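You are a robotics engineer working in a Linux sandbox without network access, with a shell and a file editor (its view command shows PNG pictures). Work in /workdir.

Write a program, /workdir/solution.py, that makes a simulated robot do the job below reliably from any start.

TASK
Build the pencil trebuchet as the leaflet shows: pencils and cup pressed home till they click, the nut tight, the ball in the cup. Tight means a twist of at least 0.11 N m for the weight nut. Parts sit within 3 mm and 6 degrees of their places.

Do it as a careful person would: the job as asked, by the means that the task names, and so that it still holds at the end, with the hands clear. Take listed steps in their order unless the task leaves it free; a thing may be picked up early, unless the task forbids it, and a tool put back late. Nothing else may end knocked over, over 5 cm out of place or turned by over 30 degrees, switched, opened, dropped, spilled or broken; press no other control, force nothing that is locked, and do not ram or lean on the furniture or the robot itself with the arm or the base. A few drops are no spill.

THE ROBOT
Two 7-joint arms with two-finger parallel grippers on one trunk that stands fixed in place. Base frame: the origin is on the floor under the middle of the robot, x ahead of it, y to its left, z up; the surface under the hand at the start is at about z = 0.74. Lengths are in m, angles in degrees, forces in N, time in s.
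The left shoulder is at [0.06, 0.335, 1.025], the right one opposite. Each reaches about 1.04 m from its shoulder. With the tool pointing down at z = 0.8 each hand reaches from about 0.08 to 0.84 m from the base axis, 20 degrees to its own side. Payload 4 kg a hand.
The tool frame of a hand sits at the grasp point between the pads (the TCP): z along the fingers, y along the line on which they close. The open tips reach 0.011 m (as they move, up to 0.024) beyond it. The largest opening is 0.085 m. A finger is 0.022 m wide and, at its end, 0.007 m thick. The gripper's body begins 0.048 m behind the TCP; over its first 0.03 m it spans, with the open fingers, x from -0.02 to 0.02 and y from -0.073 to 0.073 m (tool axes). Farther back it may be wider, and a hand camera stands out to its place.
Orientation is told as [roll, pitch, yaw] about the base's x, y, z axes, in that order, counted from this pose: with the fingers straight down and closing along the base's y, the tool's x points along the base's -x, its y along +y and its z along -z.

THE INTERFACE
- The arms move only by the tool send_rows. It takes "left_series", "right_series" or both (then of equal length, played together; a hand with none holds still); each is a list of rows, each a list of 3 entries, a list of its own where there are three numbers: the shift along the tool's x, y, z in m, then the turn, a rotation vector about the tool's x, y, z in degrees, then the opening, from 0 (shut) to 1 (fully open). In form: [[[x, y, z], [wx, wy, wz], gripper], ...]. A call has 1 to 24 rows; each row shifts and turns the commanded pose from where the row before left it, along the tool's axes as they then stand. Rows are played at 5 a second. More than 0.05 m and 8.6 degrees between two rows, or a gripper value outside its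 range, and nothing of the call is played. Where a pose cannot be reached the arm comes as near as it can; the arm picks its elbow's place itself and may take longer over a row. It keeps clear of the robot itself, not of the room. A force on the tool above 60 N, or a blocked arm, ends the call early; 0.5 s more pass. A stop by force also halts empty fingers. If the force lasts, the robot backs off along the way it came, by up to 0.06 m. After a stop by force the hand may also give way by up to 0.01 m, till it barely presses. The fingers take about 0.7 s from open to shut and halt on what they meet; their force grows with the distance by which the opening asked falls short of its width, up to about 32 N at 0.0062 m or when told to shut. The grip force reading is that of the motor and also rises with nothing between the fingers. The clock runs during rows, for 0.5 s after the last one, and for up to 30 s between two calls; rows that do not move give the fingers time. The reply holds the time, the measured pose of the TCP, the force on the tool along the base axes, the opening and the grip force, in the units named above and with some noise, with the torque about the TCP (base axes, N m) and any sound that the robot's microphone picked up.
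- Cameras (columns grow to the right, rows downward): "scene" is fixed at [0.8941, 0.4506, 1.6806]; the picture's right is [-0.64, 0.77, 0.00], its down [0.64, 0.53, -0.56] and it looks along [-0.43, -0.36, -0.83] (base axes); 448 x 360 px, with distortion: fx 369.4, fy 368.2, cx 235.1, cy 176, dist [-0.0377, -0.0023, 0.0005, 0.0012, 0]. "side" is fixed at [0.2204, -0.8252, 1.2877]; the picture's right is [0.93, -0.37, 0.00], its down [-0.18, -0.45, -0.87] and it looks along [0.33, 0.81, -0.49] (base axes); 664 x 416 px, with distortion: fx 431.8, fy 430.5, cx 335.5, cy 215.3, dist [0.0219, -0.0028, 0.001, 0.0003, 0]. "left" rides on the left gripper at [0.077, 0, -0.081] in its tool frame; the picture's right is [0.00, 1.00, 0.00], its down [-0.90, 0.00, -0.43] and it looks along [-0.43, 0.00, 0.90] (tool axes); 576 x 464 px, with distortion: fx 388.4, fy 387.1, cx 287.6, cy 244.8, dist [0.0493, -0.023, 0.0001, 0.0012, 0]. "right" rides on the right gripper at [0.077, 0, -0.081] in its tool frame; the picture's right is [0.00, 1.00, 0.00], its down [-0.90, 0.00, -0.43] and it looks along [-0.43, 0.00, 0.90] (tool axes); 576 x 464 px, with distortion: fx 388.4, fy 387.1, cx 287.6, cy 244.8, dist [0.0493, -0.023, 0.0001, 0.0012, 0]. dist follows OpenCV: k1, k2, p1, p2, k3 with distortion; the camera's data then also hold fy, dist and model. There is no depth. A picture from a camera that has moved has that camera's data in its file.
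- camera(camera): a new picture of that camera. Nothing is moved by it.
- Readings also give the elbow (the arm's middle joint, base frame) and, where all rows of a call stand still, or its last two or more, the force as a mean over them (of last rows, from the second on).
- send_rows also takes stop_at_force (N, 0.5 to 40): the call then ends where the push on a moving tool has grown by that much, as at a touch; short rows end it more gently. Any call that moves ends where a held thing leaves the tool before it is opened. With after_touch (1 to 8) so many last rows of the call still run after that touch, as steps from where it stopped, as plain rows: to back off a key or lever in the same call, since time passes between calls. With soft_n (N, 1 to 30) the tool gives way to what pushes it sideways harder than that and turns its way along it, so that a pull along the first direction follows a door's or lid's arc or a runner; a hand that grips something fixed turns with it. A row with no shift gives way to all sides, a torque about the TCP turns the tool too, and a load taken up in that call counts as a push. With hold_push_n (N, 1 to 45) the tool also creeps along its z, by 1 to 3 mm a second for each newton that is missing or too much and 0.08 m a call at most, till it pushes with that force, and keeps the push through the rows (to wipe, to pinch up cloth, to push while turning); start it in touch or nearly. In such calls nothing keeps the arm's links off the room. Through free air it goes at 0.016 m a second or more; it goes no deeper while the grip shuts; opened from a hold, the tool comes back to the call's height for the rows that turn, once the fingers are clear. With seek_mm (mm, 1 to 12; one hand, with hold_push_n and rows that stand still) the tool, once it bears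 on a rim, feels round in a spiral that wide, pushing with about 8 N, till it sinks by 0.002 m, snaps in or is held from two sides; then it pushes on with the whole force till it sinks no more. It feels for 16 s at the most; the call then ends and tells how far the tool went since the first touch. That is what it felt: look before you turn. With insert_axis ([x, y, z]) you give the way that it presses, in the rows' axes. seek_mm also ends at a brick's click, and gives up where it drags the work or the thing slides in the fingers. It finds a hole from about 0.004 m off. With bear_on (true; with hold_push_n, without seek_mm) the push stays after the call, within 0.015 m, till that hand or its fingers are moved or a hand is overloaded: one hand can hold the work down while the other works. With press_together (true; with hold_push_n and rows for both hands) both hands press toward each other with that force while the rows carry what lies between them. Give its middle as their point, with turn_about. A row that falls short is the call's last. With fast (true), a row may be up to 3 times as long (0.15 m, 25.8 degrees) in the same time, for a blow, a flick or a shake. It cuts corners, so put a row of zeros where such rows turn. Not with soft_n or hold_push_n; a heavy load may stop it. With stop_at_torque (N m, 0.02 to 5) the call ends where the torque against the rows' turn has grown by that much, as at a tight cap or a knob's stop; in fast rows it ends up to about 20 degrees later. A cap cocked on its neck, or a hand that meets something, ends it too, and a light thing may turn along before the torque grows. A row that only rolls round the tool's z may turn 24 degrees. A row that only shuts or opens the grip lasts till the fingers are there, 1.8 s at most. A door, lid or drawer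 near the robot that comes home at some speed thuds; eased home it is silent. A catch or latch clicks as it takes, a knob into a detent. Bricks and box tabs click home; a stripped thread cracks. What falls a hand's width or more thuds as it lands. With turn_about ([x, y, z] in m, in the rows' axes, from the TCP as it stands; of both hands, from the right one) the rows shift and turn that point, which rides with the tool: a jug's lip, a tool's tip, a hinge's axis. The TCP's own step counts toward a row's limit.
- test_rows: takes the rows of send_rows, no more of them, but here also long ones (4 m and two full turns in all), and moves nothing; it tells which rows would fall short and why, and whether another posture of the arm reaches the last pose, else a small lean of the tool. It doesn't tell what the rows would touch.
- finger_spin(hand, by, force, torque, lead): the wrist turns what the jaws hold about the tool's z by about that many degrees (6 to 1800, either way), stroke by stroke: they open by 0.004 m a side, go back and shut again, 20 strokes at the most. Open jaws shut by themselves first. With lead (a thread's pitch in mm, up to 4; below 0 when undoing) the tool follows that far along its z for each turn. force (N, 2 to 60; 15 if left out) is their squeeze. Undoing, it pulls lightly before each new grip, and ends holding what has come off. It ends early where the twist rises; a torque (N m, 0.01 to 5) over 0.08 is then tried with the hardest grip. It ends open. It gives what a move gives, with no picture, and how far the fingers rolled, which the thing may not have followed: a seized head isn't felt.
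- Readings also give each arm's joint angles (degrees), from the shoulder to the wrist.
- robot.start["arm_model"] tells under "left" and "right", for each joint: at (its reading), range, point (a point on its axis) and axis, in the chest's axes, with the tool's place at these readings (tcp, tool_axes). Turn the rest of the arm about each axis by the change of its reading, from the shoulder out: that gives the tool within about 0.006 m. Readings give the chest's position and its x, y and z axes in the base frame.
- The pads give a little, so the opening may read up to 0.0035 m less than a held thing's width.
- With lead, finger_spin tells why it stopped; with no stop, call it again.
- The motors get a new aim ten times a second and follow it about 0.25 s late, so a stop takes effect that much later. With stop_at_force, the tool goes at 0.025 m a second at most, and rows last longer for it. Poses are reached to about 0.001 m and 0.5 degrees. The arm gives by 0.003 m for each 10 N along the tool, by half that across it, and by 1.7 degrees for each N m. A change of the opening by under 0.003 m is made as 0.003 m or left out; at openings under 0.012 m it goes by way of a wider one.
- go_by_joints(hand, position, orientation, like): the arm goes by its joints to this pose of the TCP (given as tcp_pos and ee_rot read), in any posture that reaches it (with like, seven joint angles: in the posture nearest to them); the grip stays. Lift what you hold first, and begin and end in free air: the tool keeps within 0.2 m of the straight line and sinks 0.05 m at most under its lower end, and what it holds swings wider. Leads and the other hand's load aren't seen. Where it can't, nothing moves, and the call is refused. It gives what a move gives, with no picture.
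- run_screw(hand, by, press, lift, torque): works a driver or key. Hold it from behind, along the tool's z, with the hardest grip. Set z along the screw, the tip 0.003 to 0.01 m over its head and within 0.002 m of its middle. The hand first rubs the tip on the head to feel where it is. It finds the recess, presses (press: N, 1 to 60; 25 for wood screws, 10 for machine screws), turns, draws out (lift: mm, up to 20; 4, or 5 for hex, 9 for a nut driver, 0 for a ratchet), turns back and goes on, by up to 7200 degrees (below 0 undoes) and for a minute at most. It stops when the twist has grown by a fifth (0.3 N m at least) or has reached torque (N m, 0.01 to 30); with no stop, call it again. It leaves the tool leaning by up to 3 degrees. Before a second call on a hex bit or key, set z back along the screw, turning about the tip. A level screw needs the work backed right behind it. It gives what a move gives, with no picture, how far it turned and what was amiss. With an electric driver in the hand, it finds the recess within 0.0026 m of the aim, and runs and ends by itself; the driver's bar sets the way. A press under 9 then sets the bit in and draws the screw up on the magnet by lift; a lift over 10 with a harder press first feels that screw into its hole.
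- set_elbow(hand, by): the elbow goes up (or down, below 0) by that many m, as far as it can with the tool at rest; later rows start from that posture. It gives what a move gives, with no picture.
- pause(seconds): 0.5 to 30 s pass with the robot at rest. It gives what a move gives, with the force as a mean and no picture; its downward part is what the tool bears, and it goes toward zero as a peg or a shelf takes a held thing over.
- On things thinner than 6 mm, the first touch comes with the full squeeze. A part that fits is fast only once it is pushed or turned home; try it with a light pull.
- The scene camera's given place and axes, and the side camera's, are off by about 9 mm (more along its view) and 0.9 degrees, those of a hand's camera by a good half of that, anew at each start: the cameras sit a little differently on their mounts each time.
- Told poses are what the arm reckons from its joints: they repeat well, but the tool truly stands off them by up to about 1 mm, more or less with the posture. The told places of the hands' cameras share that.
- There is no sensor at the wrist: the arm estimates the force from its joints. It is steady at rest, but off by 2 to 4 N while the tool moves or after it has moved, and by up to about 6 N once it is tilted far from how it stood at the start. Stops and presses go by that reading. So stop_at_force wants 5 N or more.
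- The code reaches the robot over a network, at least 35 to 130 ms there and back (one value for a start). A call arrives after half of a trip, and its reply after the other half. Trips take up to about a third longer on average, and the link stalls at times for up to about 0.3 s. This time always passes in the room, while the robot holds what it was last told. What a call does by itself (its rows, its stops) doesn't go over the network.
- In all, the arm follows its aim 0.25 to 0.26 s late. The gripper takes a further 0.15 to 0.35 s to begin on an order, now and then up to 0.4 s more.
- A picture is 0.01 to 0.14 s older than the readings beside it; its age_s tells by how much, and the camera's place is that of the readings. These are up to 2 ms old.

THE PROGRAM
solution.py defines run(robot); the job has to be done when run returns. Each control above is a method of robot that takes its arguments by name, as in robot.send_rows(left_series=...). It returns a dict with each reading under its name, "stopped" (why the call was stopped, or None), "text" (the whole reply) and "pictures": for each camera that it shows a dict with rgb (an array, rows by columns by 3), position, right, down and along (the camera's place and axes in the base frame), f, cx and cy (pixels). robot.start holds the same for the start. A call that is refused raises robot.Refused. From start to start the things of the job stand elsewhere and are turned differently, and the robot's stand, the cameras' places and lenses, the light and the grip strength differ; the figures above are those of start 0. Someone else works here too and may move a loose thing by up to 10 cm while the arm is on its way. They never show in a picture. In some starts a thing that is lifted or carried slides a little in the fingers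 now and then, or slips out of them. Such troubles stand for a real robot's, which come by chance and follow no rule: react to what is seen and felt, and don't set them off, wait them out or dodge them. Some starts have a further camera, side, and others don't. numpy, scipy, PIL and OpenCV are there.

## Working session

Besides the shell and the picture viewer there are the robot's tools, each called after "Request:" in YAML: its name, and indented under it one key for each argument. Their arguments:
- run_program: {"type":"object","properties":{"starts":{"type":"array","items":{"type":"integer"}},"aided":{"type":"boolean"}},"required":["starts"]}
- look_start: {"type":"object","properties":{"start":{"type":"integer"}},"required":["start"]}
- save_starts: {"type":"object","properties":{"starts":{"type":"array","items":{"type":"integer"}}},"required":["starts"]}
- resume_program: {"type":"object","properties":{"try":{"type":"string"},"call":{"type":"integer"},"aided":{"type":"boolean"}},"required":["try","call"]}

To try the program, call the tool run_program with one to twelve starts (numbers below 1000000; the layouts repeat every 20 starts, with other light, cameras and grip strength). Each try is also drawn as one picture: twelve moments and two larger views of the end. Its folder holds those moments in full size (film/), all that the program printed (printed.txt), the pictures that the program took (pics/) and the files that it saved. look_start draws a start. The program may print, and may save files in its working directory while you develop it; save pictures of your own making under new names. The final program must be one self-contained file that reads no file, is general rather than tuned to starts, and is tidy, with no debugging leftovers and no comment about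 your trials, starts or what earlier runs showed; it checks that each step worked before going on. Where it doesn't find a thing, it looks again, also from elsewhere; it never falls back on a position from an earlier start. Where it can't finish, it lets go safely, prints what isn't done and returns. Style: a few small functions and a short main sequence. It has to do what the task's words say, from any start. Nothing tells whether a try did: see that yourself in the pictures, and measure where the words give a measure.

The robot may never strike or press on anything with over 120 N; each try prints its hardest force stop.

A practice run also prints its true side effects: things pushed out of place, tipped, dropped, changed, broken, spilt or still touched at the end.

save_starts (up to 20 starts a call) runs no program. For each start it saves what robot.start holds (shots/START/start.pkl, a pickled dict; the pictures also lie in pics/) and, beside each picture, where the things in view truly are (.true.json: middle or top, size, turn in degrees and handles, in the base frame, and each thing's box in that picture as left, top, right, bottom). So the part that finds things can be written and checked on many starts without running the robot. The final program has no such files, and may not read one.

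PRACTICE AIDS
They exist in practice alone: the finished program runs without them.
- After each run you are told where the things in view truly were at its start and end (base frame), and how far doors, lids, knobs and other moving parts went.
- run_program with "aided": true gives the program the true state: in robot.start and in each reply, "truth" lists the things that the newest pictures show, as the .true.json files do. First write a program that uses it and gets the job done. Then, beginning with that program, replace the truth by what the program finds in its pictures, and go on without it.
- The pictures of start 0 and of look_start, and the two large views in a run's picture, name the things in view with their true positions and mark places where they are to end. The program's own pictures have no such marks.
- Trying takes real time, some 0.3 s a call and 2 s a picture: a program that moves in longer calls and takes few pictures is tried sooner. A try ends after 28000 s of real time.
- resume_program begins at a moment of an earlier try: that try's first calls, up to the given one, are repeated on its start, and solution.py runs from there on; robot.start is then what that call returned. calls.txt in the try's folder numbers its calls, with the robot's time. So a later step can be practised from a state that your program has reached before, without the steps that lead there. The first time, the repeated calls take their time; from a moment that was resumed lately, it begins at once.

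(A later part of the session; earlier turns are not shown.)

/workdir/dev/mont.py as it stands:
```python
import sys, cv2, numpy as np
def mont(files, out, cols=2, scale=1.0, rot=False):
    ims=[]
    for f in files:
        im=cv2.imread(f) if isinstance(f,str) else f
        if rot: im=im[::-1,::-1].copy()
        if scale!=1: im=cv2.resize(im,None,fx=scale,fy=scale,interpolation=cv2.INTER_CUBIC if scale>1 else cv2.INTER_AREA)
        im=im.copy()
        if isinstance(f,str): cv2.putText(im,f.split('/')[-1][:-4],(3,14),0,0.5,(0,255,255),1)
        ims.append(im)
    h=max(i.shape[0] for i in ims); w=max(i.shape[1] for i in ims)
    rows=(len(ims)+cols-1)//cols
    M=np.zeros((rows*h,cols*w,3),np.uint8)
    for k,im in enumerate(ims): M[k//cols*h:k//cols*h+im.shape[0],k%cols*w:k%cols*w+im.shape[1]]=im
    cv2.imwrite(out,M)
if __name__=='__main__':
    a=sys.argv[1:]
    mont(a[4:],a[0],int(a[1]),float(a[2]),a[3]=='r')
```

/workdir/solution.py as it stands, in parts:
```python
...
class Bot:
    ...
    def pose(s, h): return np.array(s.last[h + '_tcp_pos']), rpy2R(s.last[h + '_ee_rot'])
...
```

Request:
run_program:
  starts: [1,2,3,4]
  aided: true

```text
start 1: the program ran to its end; ended at 46 s after 35 calls; force stops 0; side effects: none; picture: runs/006_start1/film.png
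truly, at the start (base frame, m): trebuchet base middle [0.493, -0.014, 0.751], turned -90.0 degrees; pencil grip middle [0.609, 0.286, 0.748], turned 91.0 degrees; pencil grip middle [0.598, 0.114, 0.757], turned 41.0 degrees; pencil grip middle [0.525, 0.22, 0.766], turned -115.0 degrees; pencil grip middle [0.308, -0.055, 0.757], turned -62.0 degrees; cross brace middle [0.425, 0.302, 0.762], turned 1.0 degrees; bearing block middle [0.37, 0.069, 0.759], turned -39.0 degrees; cross brace middle [0.37, 0.301, 0.762], turned 1.0 degrees; bearing block middle [0.329, 0.396, 0.766], turned 73.0 degrees; red prop middle [0.56, -0.373, 0.835], turned -90.0 degrees; throwing arm middle [0.446, -0.243, 0.79], turned 0.0 degrees; steel weight middle [0.412, -0.207, 0.753], turned -123.0 degrees; steel weight middle [0.337, -0.468, 0.744], turned 100.0 degrees; steel weight middle [0.582, -0.468, 0.744], turned -12.0 degrees; cork ball middle [0.368, -0.143, 0.751], turned 58.0 degrees; green pencil middle [0.551, 0.351, 0.838], turned -89.0 degrees
truly, at the end (base frame, m): trebuchet base middle [0.493, -0.014, 0.751], turned -90.0 degrees; pencil grip middle [0.609, 0.286, 0.748], turned 91.0 degrees; pencil grip middle [0.598, 0.114, 0.757], turned 41.0 degrees; pencil grip middle [0.525, 0.22, 0.766], turned -115.0 degrees; pencil grip middle [0.308, -0.055, 0.757], turned -62.0 degrees; cross brace middle [0.425, 0.302, 0.762], turned 1.0 degrees; bearing block middle [0.37, 0.069, 0.759], turned -39.0 degrees; cross brace middle [0.37, 0.301, 0.762], turned 1.0 degrees; bearing block middle [0.329, 0.396, 0.766], turned 73.0 degrees; red prop middle [0.56, -0.373, 0.835], turned -90.0 degrees; throwing arm middle [0.446, -0.243, 0.79], turned 0.0 degrees; steel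 weight middle [0.412, -0.207, 0.753], turned -123.0 degrees; steel weight middle [0.337, -0.468, 0.744], turned 100.0 degrees; steel weight middle [0.582, -0.468, 0.744], turned -12.0 degrees; cork ball middle [0.368, -0.143, 0.751], turned 58.0 degrees; green pencil middle [0.551, 0.351, 0.838], turned -89.0 degrees
46.0 [-0.3  0.1  0.1] [-0.1, 0.1, -179.2] [-24.8, 10.6, -25.8, 95.2, 4.7, 75.2, -1.0] [-0.5, -0.2, -0.9]
{'stopped': None, 'text': 'every row is in reach', 'every row is in reach': '', 'truth': [{'name': 'trebuchet base', 'centre': [0.493, -0.014, 0.751], 'size': [0.25, 0.14, 0.022], 'yaw': -90.0, 'tilt': 0, 'foot_top_z': [0.74, 0.762]}, {'name': 'pencil grip', 'centre': [0.609, 0.286, 0.748], 'size': [0.016, 0.015, 0.034], 'yaw': 91.0, 'tilt': 90, 'foot_top_z': [0.737, 0.758]}, {'name': 'pencil grip', 'centre': [0.598, 0.114, 0.757], 'size': [0.016, 0.015, 0.034], 'yaw': 41.0, 'tilt': 0, 'foot_top_z': [0.74, 0.774]}, {'name': 'pencil grip', 'centre': [0.525, 0.22, 0.766], 'size': [0.016, 0.015, 0.034], 'yaw': -115.0, 'tilt': 0, 'foot_top_z': [0.749, 0.783]}, {'name': 'pencil grip', 'centre': [0.308, -0.055, 0.757], 'size': [0.016, 0.015, 0.034], 'yaw': -62.0, 'tilt': 0, 'foot_top_z': [0.74, 0.774]}, {'name': 'cross brace', 'centre': [0.425, 0.302, 0.762], 'size': [0.02, 0.11, 0.011], 'yaw': 1.0, 'tilt': 0, 'foot_top_z': [0.757, 0.768]}, {'name': 'bearing block', 'centre': [0.37, 0.069, 0.759], 'size': [0.07, 0.018, 0.039], 'yaw': -39.0, 'tilt': 0, 'foot_top_z': [0.74, 0.779]}, {'name': 'cross brace', 'centre': [0.37, 0.301, 0.762], 'size': [0.02, 0.11, 0.011], 'yaw': 1.0, 'tilt': 0, 'foot_top_z': [0.757, 0.768]}, {'name': 'bearing block', 'centre': [0.329, 0.396, 0.766], 'size': [0.07, 0.018, 0.039], 'yaw': 73.0, 'tilt': 11, 'foot_top_z': [0.74, 0.792]}, {'name':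 'red prop', 'centre': [0.56, -0.373, 0.835], 'size': [0.028, 0.028, 0.172], 'yaw': -90.0, 'tilt': 0, 'foot_top_z': [0.749, 0.921]}, {'name': 'throwing arm', 'centre': [0.446, -0.243, 0.79], 'size': [0.248, 0.11, 0.06], 'yaw': 0.0, 'tilt': 0, 'foot_top_z': [0.76, 0.82]}, {'name': 'steel weight', 'centre': [0.412, -0.207, 0.753], 'size': [0.034, 0.032, 0.009], 'yaw': -123.0, 'tilt': 0, 'foot_top_z': [0.749, 0.758]}, {'name': 'steel weight', 'centre': [0.337, -0.468, 0.744], 'size': [0.034, 0.032, 0.009], 'yaw': 100.0, 'tilt': 0, 'foot_top_z': [0.74, 0.749]}, {'name': 'steel weight', 'centre': [0.582, -0.468, 0.744], 'size': [0.034, 0.032, 0.009], 'yaw': -12.0, 'tilt': 0, 'foot_top_z': [0.74, 0.749]}, {'name': 'cork ball', 'centre': [0.368, -0.143, 0.751], 'size': [0.022, 0.022, 0.022], 'yaw': 58.0, 'tilt': 0, 'foot_top_z': [0.74, 0.762]}, {'name': 'green pencil', 'centre': [0.551, 0.351, 0.838], 'size': [0.008, 0.007, 0.175], 'yaw': -89.0, 'tilt': 0, 'foot_top_z': [0.751, 0.926]}], 'pictures': {}}

start 2: the program ran to its end; ended at 46 s after 35 calls; force stops 0; side effects: none; picture: runs/006_start2/film.png
truly, at the start (base frame, m): trebuchet base middle [0.415, 0.022, 0.751], turned -90.0 degrees; pencil grip middle [0.565, 0.296, 0.757], turned 90.0 degrees; pencil grip middle [0.528, 0.123, 0.757], turned -48.0 degrees; pencil grip middle [0.517, 0.003, 0.757], turned -30.0 degrees; pencil grip middle [0.595, 0.379, 0.757], turned 33.0 degrees; cross brace middle [0.388, 0.328, 0.762], turned 0.0 degrees; bearing block middle [0.44, 0.441, 0.749], turned 10.0 degrees; cross brace middle [0.333, 0.328, 0.762], turned 0.0 degrees; bearing block middle [0.254, 0.232, 0.768], turned -49.0 degrees; red prop middle [0.502, -0.304, 0.835],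 turned -88.0 degrees; throwing arm middle [0.384, -0.178, 0.79], turned 2.0 degrees; steel weight middle [0.308, -0.07, 0.744], turned 83.0 degrees; steel weight middle [0.547, -0.217, 0.75], turned 131.0 degrees; steel weight middle [0.254, -0.426, 0.744], turned -45.0 degrees; cork ball middle [0.233, -0.02, 0.751], turned 115.0 degrees; green pencil middle [0.515, 0.376, 0.838], turned -90.0 degrees
truly, at the end (base frame, m): trebuchet base middle [0.415, 0.022, 0.751], turned -90.0 degrees; pencil grip middle [0.565, 0.296, 0.757], turned 90.0 degrees; pencil grip middle [0.528, 0.123, 0.757], turned -48.0 degrees; pencil grip middle [0.517, 0.003, 0.757], turned -30.0 degrees; pencil grip middle [0.595, 0.379, 0.757], turned 33.0 degrees; cross brace middle [0.388, 0.328, 0.762], turned 0.0 degrees; bearing block middle [0.44, 0.441, 0.749], turned 10.0 degrees; cross brace middle [0.333, 0.328, 0.762], turned 0.0 degrees; bearing block middle [0.254, 0.232, 0.768], turned -49.0 degrees; red prop middle [0.502, -0.304, 0.835], turned -88.0 degrees; throwing arm middle [0.384, -0.178, 0.79], turned 2.0 degrees; steel weight middle [0.308, -0.07, 0.744], turned 83.0 degrees; steel weight middle [0.547, -0.217, 0.75], turned 131.0 degrees; steel weight middle [0.254, -0.426, 0.744], turned -45.0 degrees; cork ball middle [0.233, -0.02, 0.751], turned 115.0 degrees; green pencil middle [0.515, 0.376, 0.838], turned -90.0 degrees
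e10 16.1 46.2 [ 0.2  0.3 -0.1] [-0.1, 0.0, -178.9] [-3.3, 9.2, 0.1, 95.8, -0.1, 75.0, 4.5] [-0.4, -1.4, -2.3]
{'stopped': None, 'text': 'every row is in reach', 'every row is in reach': '', 'truth': [{'name': 'trebuchet base', 'centre': [0.415, 0.022, 0.751], 'size': [0.25, 0.14, 0.022], 'yaw': -90.0, 'tilt': 0, 'foot_top_z': [0.74, 0.762]}, {'name': 'pencil grip', 'centre': [0.565, 0.296, 0.757], 'size': [0.016, 0.015, 0.034], 'yaw': 90.0, 'tilt': 0, 'foot_top_z': [0.74, 0.774]}, {'name': 'pencil grip', 'centre': [0.528, 0.123, 0.757], 'size': [0.016, 0.015, 0.034], 'yaw': -48.0, 'tilt': 0, 'foot_top_z': [0.74, 0.774]}, {'name': 'pencil grip', 'centre': [0.517, 0.003, 0.757], 'size': [0.016, 0.015, 0.034], 'yaw': -30.0, 'tilt': 0, 'foot_top_z': [0.74, 0.774]}, {'name': 'pencil grip', 'centre': [0.595, 0.379, 0.757], 'size': [0.016, 0.015, 0.034], 'yaw': 33.0, 'tilt': 0, 'foot_top_z': [0.74, 0.774]}, {'name': 'cross brace', 'centre': [0.388, 0.328, 0.762], 'size': [0.02, 0.11, 0.011], 'yaw': 0.0, 'tilt': 0, 'foot_top_z': [0.757, 0.768]}, {'name': 'bearing block', 'centre': [0.44, 0.441, 0.749], 'size': [0.07, 0.018, 0.039], 'yaw': 10.0, 'tilt': 90, 'foot_top_z': [0.74, 0.758]}, {'name': 'cross brace', 'centre': [0.333, 0.328, 0.762], 'size': [0.02, 0.11, 0.011], 'yaw': 0.0, 'tilt': 0, 'foot_top_z': [0.757, 0.768]}, {'name': 'bearing block', 'centre': [0.254, 0.232, 0.768], 'size': [0.07, 0.018, 0.039], 'yaw': -49.0, 'tilt': 0, 'foot_top_z': [0.749, 0.788]}, {'name': 'red prop', 'centre': [0.502, -0.304, 0.835], 'size': [0.028, 0.028, 0.172], 'yaw': -88.0, 'tilt': 0, 'foot_top_z': [0.749, 0.921]}, {'name': 'throwing arm', 'centre': [0.384, -0.178, 0.79], 'size': [0.248, 0.11, 0.06], 'yaw': 2.0, 'tilt': 0, 'foot_top_z': [0.76, 0.82]}, {'name': 'steel weight', 'centre': [0.308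, -0.07, 0.744], 'size': [0.034, 0.032, 0.009], 'yaw': 83.0, 'tilt': 0, 'foot_top_z': [0.74, 0.749]}, {'name': 'steel weight', 'centre': [0.547, -0.217, 0.75], 'size': [0.034, 0.032, 0.009], 'yaw': 131.0, 'tilt': 22, 'foot_top_z': [0.737, 0.763]}, {'name': 'steel weight', 'centre': [0.254, -0.426, 0.744], 'size': [0.034, 0.032, 0.009], 'yaw': -45.0, 'tilt': 0, 'foot_top_z': [0.74, 0.749]}, {'name': 'cork ball', 'centre': [0.233, -0.02, 0.751], 'size': [0.022, 0.022, 0.022], 'yaw': 115.0, 'tilt': 0, 'foot_top_z': [0.74, 0.762]}, {'name': 'green pencil', 'centre': [0.515, 0.376, 0.838], 'size': [0.008, 0.007, 0.175], 'yaw': -90.0, 'tilt': 0, 'foot_top_z': [0.751, 0.926]}], 'pictures': {}}

start 3: the program ran to its end; ended at 48 s after 35 calls; force stops 0; side effects: none; picture: runs/006_start3/film.png
truly, at the start (base frame, m): trebuchet base middle [0.565, -0.028, 0.751], turned -90.0 degrees; pencil grip middle [0.534, 0.344, 0.766], turned 19.0 degrees; pencil grip middle [0.698, 0.305, 0.748], turned -92.0 degrees; pencil grip middle [0.42, 0.403, 0.757], turned -165.0 degrees; pencil grip middle [0.418, 0.136, 0.766], turned -5.0 degrees; cross brace middle [0.516, 0.264, 0.762], turned 3.0 degrees; bearing block middle [0.796, 0.284, 0.759], turned -123.0 degrees; cross brace middle [0.461, 0.261, 0.762], turned 3.0 degrees; bearing block middle [0.437, 0.068, 0.759], turned -165.0 degrees; red prop middle [0.66, -0.373, 0.835], turned -90.0 degrees; throwing arm middle [0.546, -0.243, 0.79], turned 0.0 degrees; steel weight middle [0.741, -0.345, 0.744], turned 180.0 degrees; steel weight middle [0.425, -0.055, 0.744], turned -177.0 degrees; steel weight middle [0.587, -0.294, 0.753], turned -179.0 degrees; cork ball middle [0.792, -0.43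, 0.751], turned -144.0 degrees; green pencil middle [0.64, 0.319, 0.838], turned -87.0 degrees
truly, at the end (base frame, m): trebuchet base middle [0.565, -0.028, 0.751], turned -90.0 degrees; pencil grip middle [0.534, 0.344, 0.766], turned 19.0 degrees; pencil grip middle [0.698, 0.305, 0.748], turned -92.0 degrees; pencil grip middle [0.42, 0.403, 0.757], turned -165.0 degrees; pencil grip middle [0.418, 0.136, 0.766], turned -5.0 degrees; cross brace middle [0.516, 0.264, 0.762], turned 3.0 degrees; bearing block middle [0.796, 0.284, 0.759], turned -123.0 degrees; cross brace middle [0.461, 0.261, 0.762], turned 3.0 degrees; bearing block middle [0.437, 0.068, 0.759], turned -165.0 degrees; red prop middle [0.66, -0.373, 0.835], turned -90.0 degrees; throwing arm middle [0.546, -0.243, 0.79], turned 0.0 degrees; steel weight middle [0.741, -0.345, 0.744], turned 180.0 degrees; steel weight middle [0.425, -0.055, 0.744], turned -177.0 degrees; steel weight middle [0.587, -0.294, 0.753], turned -179.0 degrees; cork ball middle [0.792, -0.43, 0.751], turned -144.0 degrees; green pencil middle [0.64, 0.319, 0.838], turned -87.0 degrees
 [-0.7  0.   0.2] [-0.1, 0.2, -178.9] [-36.9, 12.6, -41.3, 94.9, 8.5, 75.5, -4.7] [0.8, -1.0, -1.5]
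{'stopped': None, 'text': 'every row is in reach', 'every row is in reach': '', 'truth': [{'name': 'trebuchet base', 'centre': [0.565, -0.028, 0.751], 'size': [0.25, 0.14, 0.022], 'yaw': -90.0, 'tilt': 0, 'foot_top_z': [0.74, 0.762]}, {'name': 'pencil grip', 'centre': [0.534, 0.344, 0.766], 'size': [0.016, 0.015, 0.034], 'yaw': 19.0, 'tilt': 0, 'foot_top_z': [0.749, 0.783]}, {'name': 'pencil grip', 'centre': [0.698, 0.305, 0.748], 'size': [0.016, 0.015, 0.034], 'yaw': -92.0, 'tilt': 90, 'foot_top_z': [0.737, 0.758]}, {'name': 'pencil grip', 'centre': [0.42, 0.403, 0.757], 'size': [0.016, 0.015, 0.034], 'yaw': -165.0, 'tilt': 0, 'foot_top_z': [0.74, 0.774]}, {'name': 'pencil grip', 'centre': [0.418, 0.136, 0.766], 'size': [0.016, 0.015, 0.034], 'yaw': -5.0, 'tilt': 0, 'foot_top_z': [0.749, 0.783]}, {'name': 'cross brace', 'centre': [0.516, 0.264, 0.762], 'size': [0.02, 0.11, 0.011], 'yaw': 3.0, 'tilt': 0, 'foot_top_z': [0.757, 0.768]}, {'name': 'bearing block', 'centre': [0.796, 0.284, 0.759], 'size': [0.07, 0.018, 0.039], 'yaw': -123.0, 'tilt': 0, 'foot_top_z': [0.74, 0.779]}, {'name': 'cross brace', 'centre': [0.461, 0.261, 0.762], 'size': [0.02, 0.11, 0.011], 'yaw': 3.0, 'tilt': 0, 'foot_top_z': [0.757, 0.768]}, {'name': 'bearing block', 'centre': [0.437, 0.068, 0.759], 'size': [0.07, 0.018, 0.039], 'yaw': -165.0, 'tilt': 0, 'foot_top_z': [0.74, 0.779]}, {'name': 'red prop', 'centre': [0.66, -0.373, 0.835], 'size': [0.028, 0.028, 0.172], 'yaw': -90.0, 'tilt': 0, 'foot_top_z': [0.749, 0.921]}, {'name': 'throwing arm', 'centre': [0.546, -0.243, 0.79], 'size': [0.248, 0.11, 0.06], 'yaw': 0.0, 'tilt': 0, 'foot_top_z': [0.76, 0.82]}, {'name': 'steel weight', 'centre': [0.741, -0.345, 0.744], 'size': [0.034, 0.032, 0.009], 'yaw': 180.0, 'tilt': 0, 'foot_top_z': [0.74, 0.749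]}, {'name': 'steel weight', 'centre': [0.425, -0.055, 0.744], 'size': [0.034, 0.032, 0.009], 'yaw': -177.0, 'tilt': 0, 'foot_top_z': [0.74, 0.749]}, {'name': 'steel weight', 'centre': [0.587, -0.294, 0.753], 'size': [0.034, 0.032, 0.009], 'yaw': -179.0, 'tilt': 0, 'foot_top_z': [0.749, 0.758]}, {'name': 'cork ball', 'centre': [0.792, -0.43, 0.751], 'size': [0.022, 0.022, 0.022], 'yaw': -144.0, 'tilt': 0, 'foot_top_z': [0.74, 0.762]}, {'name': 'green pencil', 'centre': [0.64, 0.319, 0.838], 'size': [0.008, 0.007, 0.175], 'yaw': -87.0, 'tilt': 0, 'foot_top_z': [0.751, 0.926]}], 'pictures': {}}

start 4: the program ran to its end; ended at 43 s after 35 calls; force stops 0; side effects: none; picture: runs/006_start4/film.png
truly, at the start (base frame, m): trebuchet base middle [0.415, 0.072, 0.751], turned -90.0 degrees; pencil grip middle [0.263, 0.361, 0.766], turned -115.0 degrees; pencil grip middle [0.247, 0.44, 0.766], turned 102.0 degrees; pencil grip middle [0.255, 0.055, 0.757], turned -110.0 degrees; pencil grip middle [0.652, 0.439, 0.757], turned 163.0 degrees; cross brace middle [0.369, 0.377, 0.762], turned 2.0 degrees; bearing block middle [0.234, 0.218, 0.766], turned 82.0 degrees; cross brace middle [0.314, 0.375, 0.762], turned 2.0 degrees; bearing block middle [0.31, 0.158, 0.759], turned -75.0 degrees; red prop middle [0.51, -0.273, 0.835], turned -90.0 degrees; throwing arm middle [0.396, -0.143, 0.79], turned 0.0 degrees; steel weight middle [0.482, -0.1, 0.753], turned 41.0 degrees; steel weight middle [0.444, -0.237, 0.753], turned 76.0 degrees; steel weight middle [0.391, -0.382, 0.744], turned -37.0 degrees; cork ball middle [0.217, -0.017, 0.751], turned -154.0 degrees; green pencil middle [0.494, 0.431, 0.838], turned -88.0 degrees
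truly, at the end (base frame, m): trebuchet base middle [0.415, 0.072, 0.751], turned -90.0 degrees; pencil grip middle [0.263, 0.361, 0.766], turned -115.0 degrees; pencil grip middle [0.247, 0.44, 0.766], turned 102.0 degrees; pencil grip middle [0.255, 0.055, 0.757], turned -110.0 degrees; pencil grip middle [0.652, 0.439, 0.757], turned 163.0 degrees; cross brace middle [0.369, 0.377, 0.762], turned 2.0 degrees; bearing block middle [0.234, 0.218, 0.766], turned 82.0 degrees; cross brace middle [0.314, 0.375, 0.762], turned 2.0 degrees; bearing block middle [0.31, 0.158, 0.759], turned -75.0 degrees; red prop middle [0.51, -0.273, 0.835], turned -90.0 degrees; throwing arm middle [0.396, -0.143, 0.79], turned 0.0 degrees; steel weight middle [0.482, -0.1, 0.753], turned 41.0 degrees; steel weight middle [0.444, -0.237, 0.753], turned 76.0 degrees; steel weight middle [0.391, -0.382, 0.744], turned -37.0 degrees; cork ball middle [0.217, -0.017, 0.751], turned -154.0 degrees; green pencil middle [0.494, 0.431, 0.838], turned -88.0 degrees
5.4 43.3 [-0.  -0.4  0. ] [0.0, -0.1, -179.1] [-17.5, 10.1, -16.8, 95.1, 3.0, 75.4, 1.0] [0.9, 1.1, -2.2]
{'stopped': None, 'text': 'every row is in reach', 'every row is in reach': '', 'truth': [{'name': 'trebuchet base', 'centre': [0.415, 0.072, 0.751], 'size': [0.25, 0.14, 0.022], 'yaw': -90.0, 'tilt': 0, 'foot_top_z': [0.74, 0.762]}, {'name': 'pencil grip', 'centre': [0.263, 0.361, 0.766], 'size': [0.016, 0.015, 0.034], 'yaw': -115.0, 'tilt': 0, 'foot_top_z': [0.749, 0.783]}, {'name': 'pencil grip', 'centre': [0.247, 0.44, 0.766], 'size': [0.016, 0.015, 0.034], 'yaw': 102.0, 'tilt': 0, 'foot_top_z': [0.749, 0.783]}, {'name': 'pencil grip', 'centre': [0.255, 0.055, 0.757], 'size': [0.016, 0.015, 0.034], 'yaw': -110.0, 'tilt': 0,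 'foot_top_z': [0.74, 0.774]}, {'name': 'pencil grip', 'centre': [0.652, 0.439, 0.757], 'size': [0.016, 0.015, 0.034], 'yaw': 163.0, 'tilt': 0, 'foot_top_z': [0.74, 0.774]}, {'name': 'cross brace', 'centre': [0.369, 0.377, 0.762], 'size': [0.02, 0.11, 0.011], 'yaw': 2.0, 'tilt': 0, 'foot_top_z': [0.757, 0.768]}, {'name': 'bearing block', 'centre': [0.234, 0.218, 0.766], 'size': [0.07, 0.018, 0.039], 'yaw': 82.0, 'tilt': 11, 'foot_top_z': [0.74, 0.792]}, {'name': 'cross brace', 'centre': [0.314, 0.375, 0.762], 'size': [0.02, 0.11, 0.011], 'yaw': 2.0, 'tilt': 0, 'foot_top_z': [0.757, 0.768]}, {'name': 'bearing block', 'centre': [0.31, 0.158, 0.759], 'size': [0.07, 0.018, 0.039], 'yaw': -75.0, 'tilt': 0, 'foot_top_z': [0.74, 0.779]}, {'name': 'red prop', 'centre': [0.51, -0.273, 0.835], 'size': [0.028, 0.028, 0.172], 'yaw': -90.0, 'tilt': 0, 'foot_top_z': [0.749, 0.921]}, {'name': 'throwing arm', 'centre': [0.396, -0.143, 0.79], 'size': [0.248, 0.11, 0.06], 'yaw': 0.0, 'tilt': 0, 'foot_top_z': [0.76, 0.82]}, {'name': 'steel weight', 'centre': [0.482, -0.1, 0.753], 'size': [0.034, 0.032, 0.009], 'yaw': 41.0, 'tilt': 0, 'foot_top_z': [0.749, 0.758]}, {'name': 'steel weight', 'centre': [0.444, -0.237, 0.753], 'size': [0.034, 0.032, 0.009], 'yaw': 76.0, 'tilt': 0, 'foot_top_z': [0.749, 0.758]}, {'name': 'steel weight', 'centre': [0.391, -0.382, 0.744], 'size': [0.034, 0.032, 0.009], 'yaw': -37.0, 'tilt': 0, 'foot_top_z': [0.74, 0.749]}, {'name': 'cork ball', 'centre': [0.217, -0.017, 0.751], 'size': [0.022, 0.022, 0.022], 'yaw': -154.0, 'tilt': 0, 'foot_top_z': [0.74, 0.762]}, {'name': 'green pencil', 'centre': [0.494, 0.431, 0.838], 'size': [0.008, 0.007, 0.175], 'yaw': -88.0, 'tilt': 0, 'foot_top_z': [0.751, 0.926]}], 'pictures': {}}
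```

```bash
cd /workdir; ls -ld --time-style=full-iso runs/*; ls -l --time-style=full-iso runs/*/R1.png; cat runs/005*/printed.txt
```

```text
drwxr-xr-x 4 agent agent 4096 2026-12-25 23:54:43.589060739 +0000 runs/002_start0
drwxr-xr-x 4 agent agent 4096 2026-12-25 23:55:52.673057636 +0000 runs/003_start0
drwxr-xr-x 4 agent agent 4096 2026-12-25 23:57:05.993054344 +0000 runs/004_start0
drwxr-xr-x 4 agent agent 4096 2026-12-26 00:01:54.797041374 +0000 runs/006_start1
drwxr-xr-x 4 agent agent 4096 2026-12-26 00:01:54.321041395 +0000 runs/006_start2
drwxr-xr-x 4 agent agent 4096 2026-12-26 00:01:54.909041369 +0000 runs/006_start3
drwxr-xr-x 4 agent agent 4096 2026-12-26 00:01:54.729041377 +0000 runs/006_start4
-rw-r--r-- 1 agent agent 355526 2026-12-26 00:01:40.553042014 +0000 runs/006_start1/R1.png
-rw-r--r-- 1 agent agent 355284 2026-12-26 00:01:40.333042023 +0000 runs/006_start2/R1.png
-rw-r--r-- 1 agent agent 302372 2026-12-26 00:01:40.693042007 +0000 runs/006_start3/R1.png
-rw-r--r-- 1 agent agent 314979 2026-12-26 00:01:40.325390441 +0000 runs/006_start4/R1.pngcat: 'runs/005*/printed.txt': No such file or directory
```

```bash
cd /workdir; grep -v "^{" runs/006_start1/printed.txt | cut -c1-170; python3 dev/mont.py pics/m1.png 4 0.85 n runs/006_start{1,3}/{L0,L1,R0,R1}.png
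```

```text
a 0.9 3.0 [ 0.  -0.4  0.8] [-0.1, 0.0, 90.2] [-25.7, 5.3, -15.5, 91.1, 1.5, 83.7, 100.0] [-1.4, 1.1, -0.7]
shot 1.4 3.0 [ 0.  -0.4  0.8] [-0.1, 0.0, 90.2] [-25.7, 5.3, -15.5, 91.1, 1.5, 83.7, 100.0] [-1.4, 1.1, -0.7]
a 2.2 6.1 [-0.7 -0.8  0.4] [0.0, 0.0, -90.2] [-30.8, 5.2, -29.9, 91.7, 2.7, 83.7, 90.5] [0.2, 1.4, 0.5]
a 3.8 9.2 [ 0.2 -0.2  0.4] [-0.1, -0.2, 179.1] [-19.7, 5.2, -8.9, 91.1, 0.9, 83.9, 11.6] [0.8, -0.6, -0.1]
a 5.2 12.2 [-0.3 -0.1  0.1] [-0.1, 0.1, -179.4] [-24.1, 4.6, -22.3, 92.1, 1.7, 83.5, 2.3] [-0.5, 0.4, 1.5]
pause 6.2 13.3 [-0.3 -0.1  0.2] [-0.1, 0.1, -179.2] [-24.1, 4.6, -22.4, 92.1, 1.7, 83.5, 2.4] [-0.6, 0.3, 1.6]
pause 6.5 14.3 [-0.3 -0.1  0.2] [-0.1, 0.1, -179.2] [-24.1, 4.6, -22.4, 92.1, 1.7, 83.5, 2.4] [-0.6, 0.3, 1.4]
pause 6.8 15.4 [-0.3 -0.1  0.2] [-0.1, 0.1, -179.2] [-24.1, 4.6, -22.4, 92.1, 1.7, 83.5, 2.4] [-0.6, 0.2, 1.4]
[0.03, 0, 0] 7.1 16.1 [-0.1 -0.3  0.5] [-0.1, 0.0, -179.2] [-22.3, 9.1, -22.7, 87.3, 3.4, 84.3, 0.4] [-1.3, -0.1, 0.0]
   pause 7.4 17.2 [-0.1 -0.3  0.3] [-0.1, 0.1, -179.2] [-22.3, 9.0, -22.7, 87.4, 3.4, 84.1, 0.4] [-1.5, -0.1, 0.0]
[0.0003, 0, 0] 7.9 17.9 [-0.4 -0.2  0.3] [-0.1, 0.1, -179.2] [-22.3, 9.0, -22.7, 87.4, 3.4, 84.1, 0.4] [-1.5, -0.2, 0.1]
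   pause 8.1 19.0 [-0.4 -0.2  0.3] [-0.1, 0.1, -179.2] [-22.3, 9.0, -22.7, 87.4, 3.4, 84.1, 0.4] [-1.4, -0.1, 0.0]
[0.0003, 0, 0] 8.4 19.8 [-0.7 -0.2  0.3] [-0.1, 0.1, -179.2] [-22.3, 9.0, -22.7, 87.4, 3.4, 84.1, 0.4] [-1.5, -0.1, 0.1]
   pause 8.7 20.8 [-0.7 -0.2  0.3] [-0.1, 0.1, -179.2] [-22.3, 9.0, -22.7, 87.4, 3.4, 84.1, 0.4] [-1.4, -0.1, 0.1]
[0.0003, 0, 0] 8.9 21.6 [-1.  -0.3  0.3] [-0.1, 0.1, -179.2] [-22.3, 9.0, -22.7, 87.4, 3.4, 84.1, 0.4] [-1.4, -0.1, 0.0]
   pause 9.2 22.6 [-1.  -0.2  0.3] [-0.1, 0.1, -179.2] [-22.3, 9.0, -22.7, 87.4, 3.4, 84.1, 0.4] [-1.4, -0.2, 0.1]
[-0.0003, 0, 0] 9.5 23.4 [-0.7 -0.2  0.3] [-0.1, 0.1, -179.2] [-22.3, 9.0, -22.7, 87.4, 3.4, 84.1, 0.4] [-1.5, -0.3, -0.1]
   pause 9.8 24.4 [-0.7 -0.2  0.3] [-0.1, 0.1, -179.2] [-22.3, 9.0, -22.7, 87.4, 3.4, 84.1, 0.4] [-1.4, -0.2, 0.1]
[-0.0003, 0, 0] 10.0 25.2 [-0.4 -0.2  0.3] [-0.1, 0.1, -179.2] [-22.3, 9.0, -22.7, 87.4, 3.4, 84.1, 0.4] [-1.5, -0.1, 0.0]
   pause 10.3 26.2 [-0.4 -0.2  0.3] [-0.1, 0.1, -179.2] [-22.3, 9.0, -22.7, 87.4, 3.4, 84.1, 0.4] [-1.4, -0.2, 0.1]
[0, 0.0005, 0] 10.6 27.0 [-0.4 -0.7  0.3] [-0.1, 0.1, -179.2] [-22.3, 9.0, -22.7, 87.4, 3.4, 84.1, 0.4] [-1.5, -0.2, 0.2]
   pause 10.9 28.0 [-0.4 -0.8  0.3] [-0.1, 0.1, -179.2] [-22.3, 9.0, -22.7, 87.4, 3.4, 84.1, 0.4] [-1.6, -0.2, 0.1]
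[0, -0.0005, 0] 11.3 28.8 [-0.4 -0.2  0.3] [-0.1, 0.1, -179.2] [-22.3, 9.0, -22.7, 87.4, 3.4, 84.1, 0.4] [-1.4, -0.1, 0.1]
   pause 11.5 29.8 [-0.4 -0.3  0.3] [-0.1, 0.1, -179.2] [-22.3, 9.0, -22.7, 87.4, 3.4, 84.1, 0.4] [-1.5, -0.3, -0.1]
[0, 0, -0.05] 11.9 30.8 [-0.8  0.3  0.3] [-0.1, 0.1, -179.2] [-21.9, 10.3, -22.3, 95.2, 4.0, 75.2, -0.3] [0.8, -0.3, 2.4]
   pause 12.1 31.8 [-0.4  0.   0.1] [-0.1, 0.1, -179.2] [-21.9, 10.3, -22.3, 95.3, 4.0, 75.1, -0.3] [1.0, -0.2, 2.2]
[0, 0, -0.01] 12.4 32.6 [-0.2  0.3  0. ] [-0.1, 0.1, -179.2] [-24.8, 11.1, -26.0, 96.5, 5.0, 73.5, -1.4] [1.0, 0.7, 2.4]
   pause 12.7 33.6 [-0.2  0.3  0.5] [-0.1, 0.2, -179.2] [-24.8, 11.0, -25.9, 96.5, 4.9, 73.5, -1.3] [0.9, 0.7, 2.6]
[0, 0, 0.01] 13.1 34.4 [-0.7 -0.2  0. ] [-0.1, 0.2, -179.2] [-24.9, 10.6, -25.8, 95.2, 4.7, 75.1, -1.0] [-0.4, -0.2, -1.3]
   pause 13.4 35.4 [-0.3  0.1  0. ] [-0.1, 0.1, -179.2] [-24.8, 10.6, -25.8, 95.2, 4.7, 75.2, -1.0] [-0.3, 0.0, -1.1]
   pause10 15.8 46.0 [-0.3  0.1  0.1] [-0.1, 0.1, -179.2] [-24.8, 10.6, -25.8, 95.2, 4.7, 75.2, -1.0] [-0.5, -0.2, -0.9]
```

View /workdir/pics/m1.png

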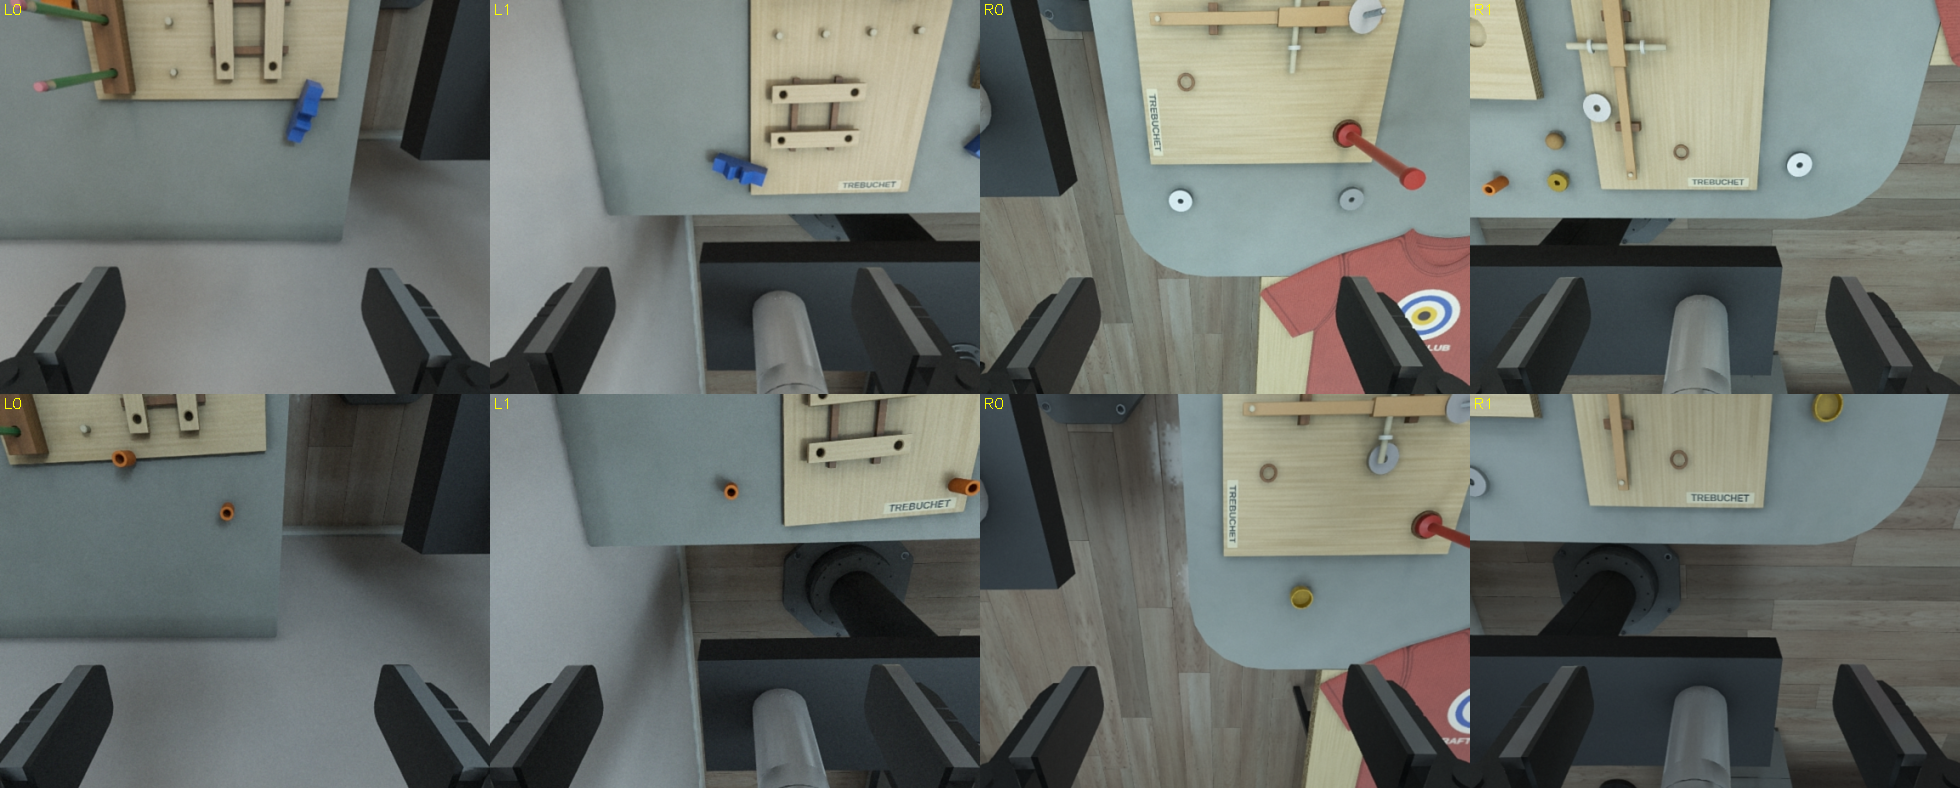

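```bash
cd /workdir; df -h . | tail -1; cat > dev/core1.py <<'EOF'
import numpy as np, cv2, pickle, time
from scipy.spatial.transform import Rotation
UP = np.array([0.0, 0.0, 1.0])
DOWN = np.diag([-1.0, 1.0, -1.0, 1.0])
def unit(v): return np.asarray(v, float) / (np.linalg.norm(v, axis=-1, keepdims=True) + 1e-12)
def shift(x=0.0, y=0.0, z=0.0):
    T = np.eye(4); T[:3, 3] = x, y, z; return T
def turn(x=0.0, y=0.0, z=0.0):
    T = np.eye(4); T[:3, :3] = Rotation.from_rotvec([x, y, z], degrees=True).as_matrix(); return T
def inv(T): return np.linalg.inv(T)
def apply(T, P): return np.asarray(P) @ T[:3, :3].T + T[:3, 3]
def rotvec(T): return Rotation.from_matrix(T[:3, :3]).as_rotvec(degrees=True)
def tool(p, yaw=0.0, pitch=0.0, roll=0.0): return shift(*p) @ turn(z=yaw) @ turn(y=pitch) @ turn(x=roll) @ DOWN
CAM = shift(0.077, 0, -0.081) @ turn(y=-25.4) @ turn(z=90)
class Hand:
    def __init__(s, robot, name):
        s.robot, s.name = robot, name
        s.read(robot.start); s.aim = s.pose.copy(); s.opening = min(1.0, s.width / 0.085) * 0.085
        s.shoulder = np.array([0.06, 0.335 if name == 'left' else -0.335, 1.025])
    def read(s, r):
        s.reply = r
        roll, pitch, yaw = r[s.name + '_ee_rot']
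        s.pose = tool(r[s.name + '_tcp_pos'], yaw, pitch, roll)
        s.width = r[s.name + '_grip_width']; s.force = np.array(r[s.name + '_ft_force']); s.q = r[s.name + '_joint angles']
        return r
    def wrist(s, T):
        z = T[:3, 2]; d = T[:3, 3] - 0.31 * z - s.shoulder; L = np.linalg.norm(d); u = d / L
        a = min((0.421**2 - 0.314**2 + L * L) / (2 * L), 0.421)
        f = unit(d - a * u - np.sqrt(0.421**2 - a * a) * unit(UP - u[2] * u))
        return L, np.degrees(np.arccos(f @ z)), np.degrees(np.arctan2(f @ T[:3, 1], f @ T[:3, 0]))
    def line(s, A, B, step=0.04, deg=8.0):
        za, zb = A[:3, 2], B[:3, 2]
        swing = A[:3, :3].T @ unit(np.cross(za, zb)) * np.degrees(np.arccos(np.clip(za @ zb, -1, 1)))
        twist = rotvec(inv(A @ turn(*swing)) @ B)[2]
        best = None
        for tw in (twist, twist - 360 * np.sign(twist)):
            n = int(np.ceil(max(1e-6, np.linalg.norm(B[:3, 3] - A[:3, 3]) / step, np.hypot(np.linalg.norm(swing), tw) / deg)))
            P = [shift(*(B[:3, 3] - A[:3, 3]) * k) @ A @ turn(*swing * k) @ turn(z=tw * k) for k in np.arange(n + 1) / n]
            m = np.abs(np.unwrap([s.wrist(T)[2] for T in P], period=360)).max()
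            if best is None or m < best[0] - 1 and best[0] > 178: best = m, P[1:]
        return best[1]
    def play(s, poses, opening=None, **kw):
        if opening is not None: s.opening = opening
        for i in range(0, len(poses), 24):
            rows = []
            for T in poses[i:i + 24]:
                D = inv(s.aim) @ T; s.aim = T
                rows.append([D[:3, 3].tolist(), rotvec(D).tolist(), float(np.clip(s.opening / 0.085, 0, 1))])
            r = s.read(s.robot.send_rows(**{s.name + '_series': rows}, **kw))
            if r['stopped'] or 'out of reach' in r['text'] or np.linalg.norm(s.pose[:3, 3] - s.aim[:3, 3]) > 0.01:
                print('SHORT', s.name, np.round(s.aim[:3, 3], 4), s.pose[:3, 3], r['stopped'], [l for l in r['text'].split('\n') if 'reach' in l]); s.aim = s.pose.copy(); return False
        return True
    def move(s, T, step=0.04, opening=None, **kw): return s.play(s.line(s.aim, T, step), opening, **kw)
    def fly(s, T, z=1.03):
        a, b = s.aim.copy(), T.copy(); a[2, 3] = max(a[2, 3], z); b[2, 3] = max(b[2, 3], z)
        return s.play(s.line(s.aim, a) + s.line(a, b) + s.line(b, T))
    def grip(s, w): return s.play([s.aim], w)
    def shot(s, name):
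        s.read(s.robot.pause(seconds=0.5))
        r = s.read(s.robot.camera(camera=s.name)); pic = dict(r['pictures'][s.name])
        cv2.imwrite(name + '.png', pic.pop('rgb')[..., ::-1])
        pic.update(pose=s.pose, width=s.width, q=s.q, hand=s.name)
        pickle.dump(pic, open(name + '.pkl', 'wb'))
    def view(s, target, dist, yaw, pitch=0, roll=0):
        T = tool([0, 0, 0], yaw, pitch, roll); C = T @ CAM
        return shift(*(np.array(target) - C[:3, 2] * dist - C[:3, 3])) @ T
def tr(robot, name): return [t for t in robot.start['truth'] if t['name'] == name]
EOF
cat dev/core1.py > solution.py; cat >> solution.py <<'EOF'
def run(robot):
    L, R = Hand(robot, 'left'), Hand(robot, 'right')
    b = np.array(tr(robot, 'trebuchet base')[0]['centre']) + [0, -0.02, 0.011]
    parkL, parkR = tool([0.3, 0.5, 1.1], 90), tool([0.3, -0.5, 1.1], -90)
    R.fly(parkR)
    for h, sg, park in ((L, 1, parkL), (R, -1, parkR)):
        az = np.degrees(np.arctan2(*(b - h.shoulder)[1::-1]))
        for k, (d, yaw, pitch, roll) in enumerate([(0.2, 30, 0, 0), (0.3, 30, 0, 0), (0.2, 90, 0, 0), (0.2, 150, 0, 0), (0.2, 180, 25, 0), (0.22, 180, -15, 0), (0.22, 180, 15, 20), (0.22, 180, 15, -20), (0.2, 210, 0, 0), (0.2, 270, 0, 0), (0.2, 330, 0, 0)]):
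            T = h.view(b, d, az + sg * yaw, pitch, roll)
            h.fly(T) if k == 0 else h.move(T)
            h.shot(f'cal_{h.name}_{k:02d}')
            print(h.name, k, np.round(h.wrist(T), 2), h.q)
        for w in (0.06, 0.04, 0.02, 0.008, 0.0):
            h.grip(w); h.shot(f'fing_{h.name}_{int(w*1000):02d}'); print(w, h.width, h.reply[h.name + '_grasp_force'])
        h.grip(0.085)
        h.fly(park)
EOF
python3 - <<'EOF'
import sys; sys.path.insert(0,'/workdir/dev')
from core1 import *
A=[]
for s in range(40):
    d=pickle.load(open(f'/workdir/shots/{s}/start.pkl','rb'))
    for h in ('left','right'):
        p=d['pictures'][h]; C=np.eye(4); C[:3]=np.c_[p['right'],p['down'],p['along'],p['position']]
        r=d[h+'_ee_rot']; T=tool(d[h+'_tcp_pos'],r[2],r[1],r[0])
        X=inv(T)@C; D=inv(CAM)@X; A.append(np.r_[X[:3,3]*1000,rotvec(D)])
print(np.mean(A,0).round(3),np.std(A,0).round(3))
EOF
```

```text
/dev/vda        252G  1.7G   80G   2% /
[ 7.692e+01  5.400e-02 -8.137e+01 -9.500e-02  1.300e-02  9.000e-03] [0.777 0.647 0.584 0.06  0.064 0.054]
```

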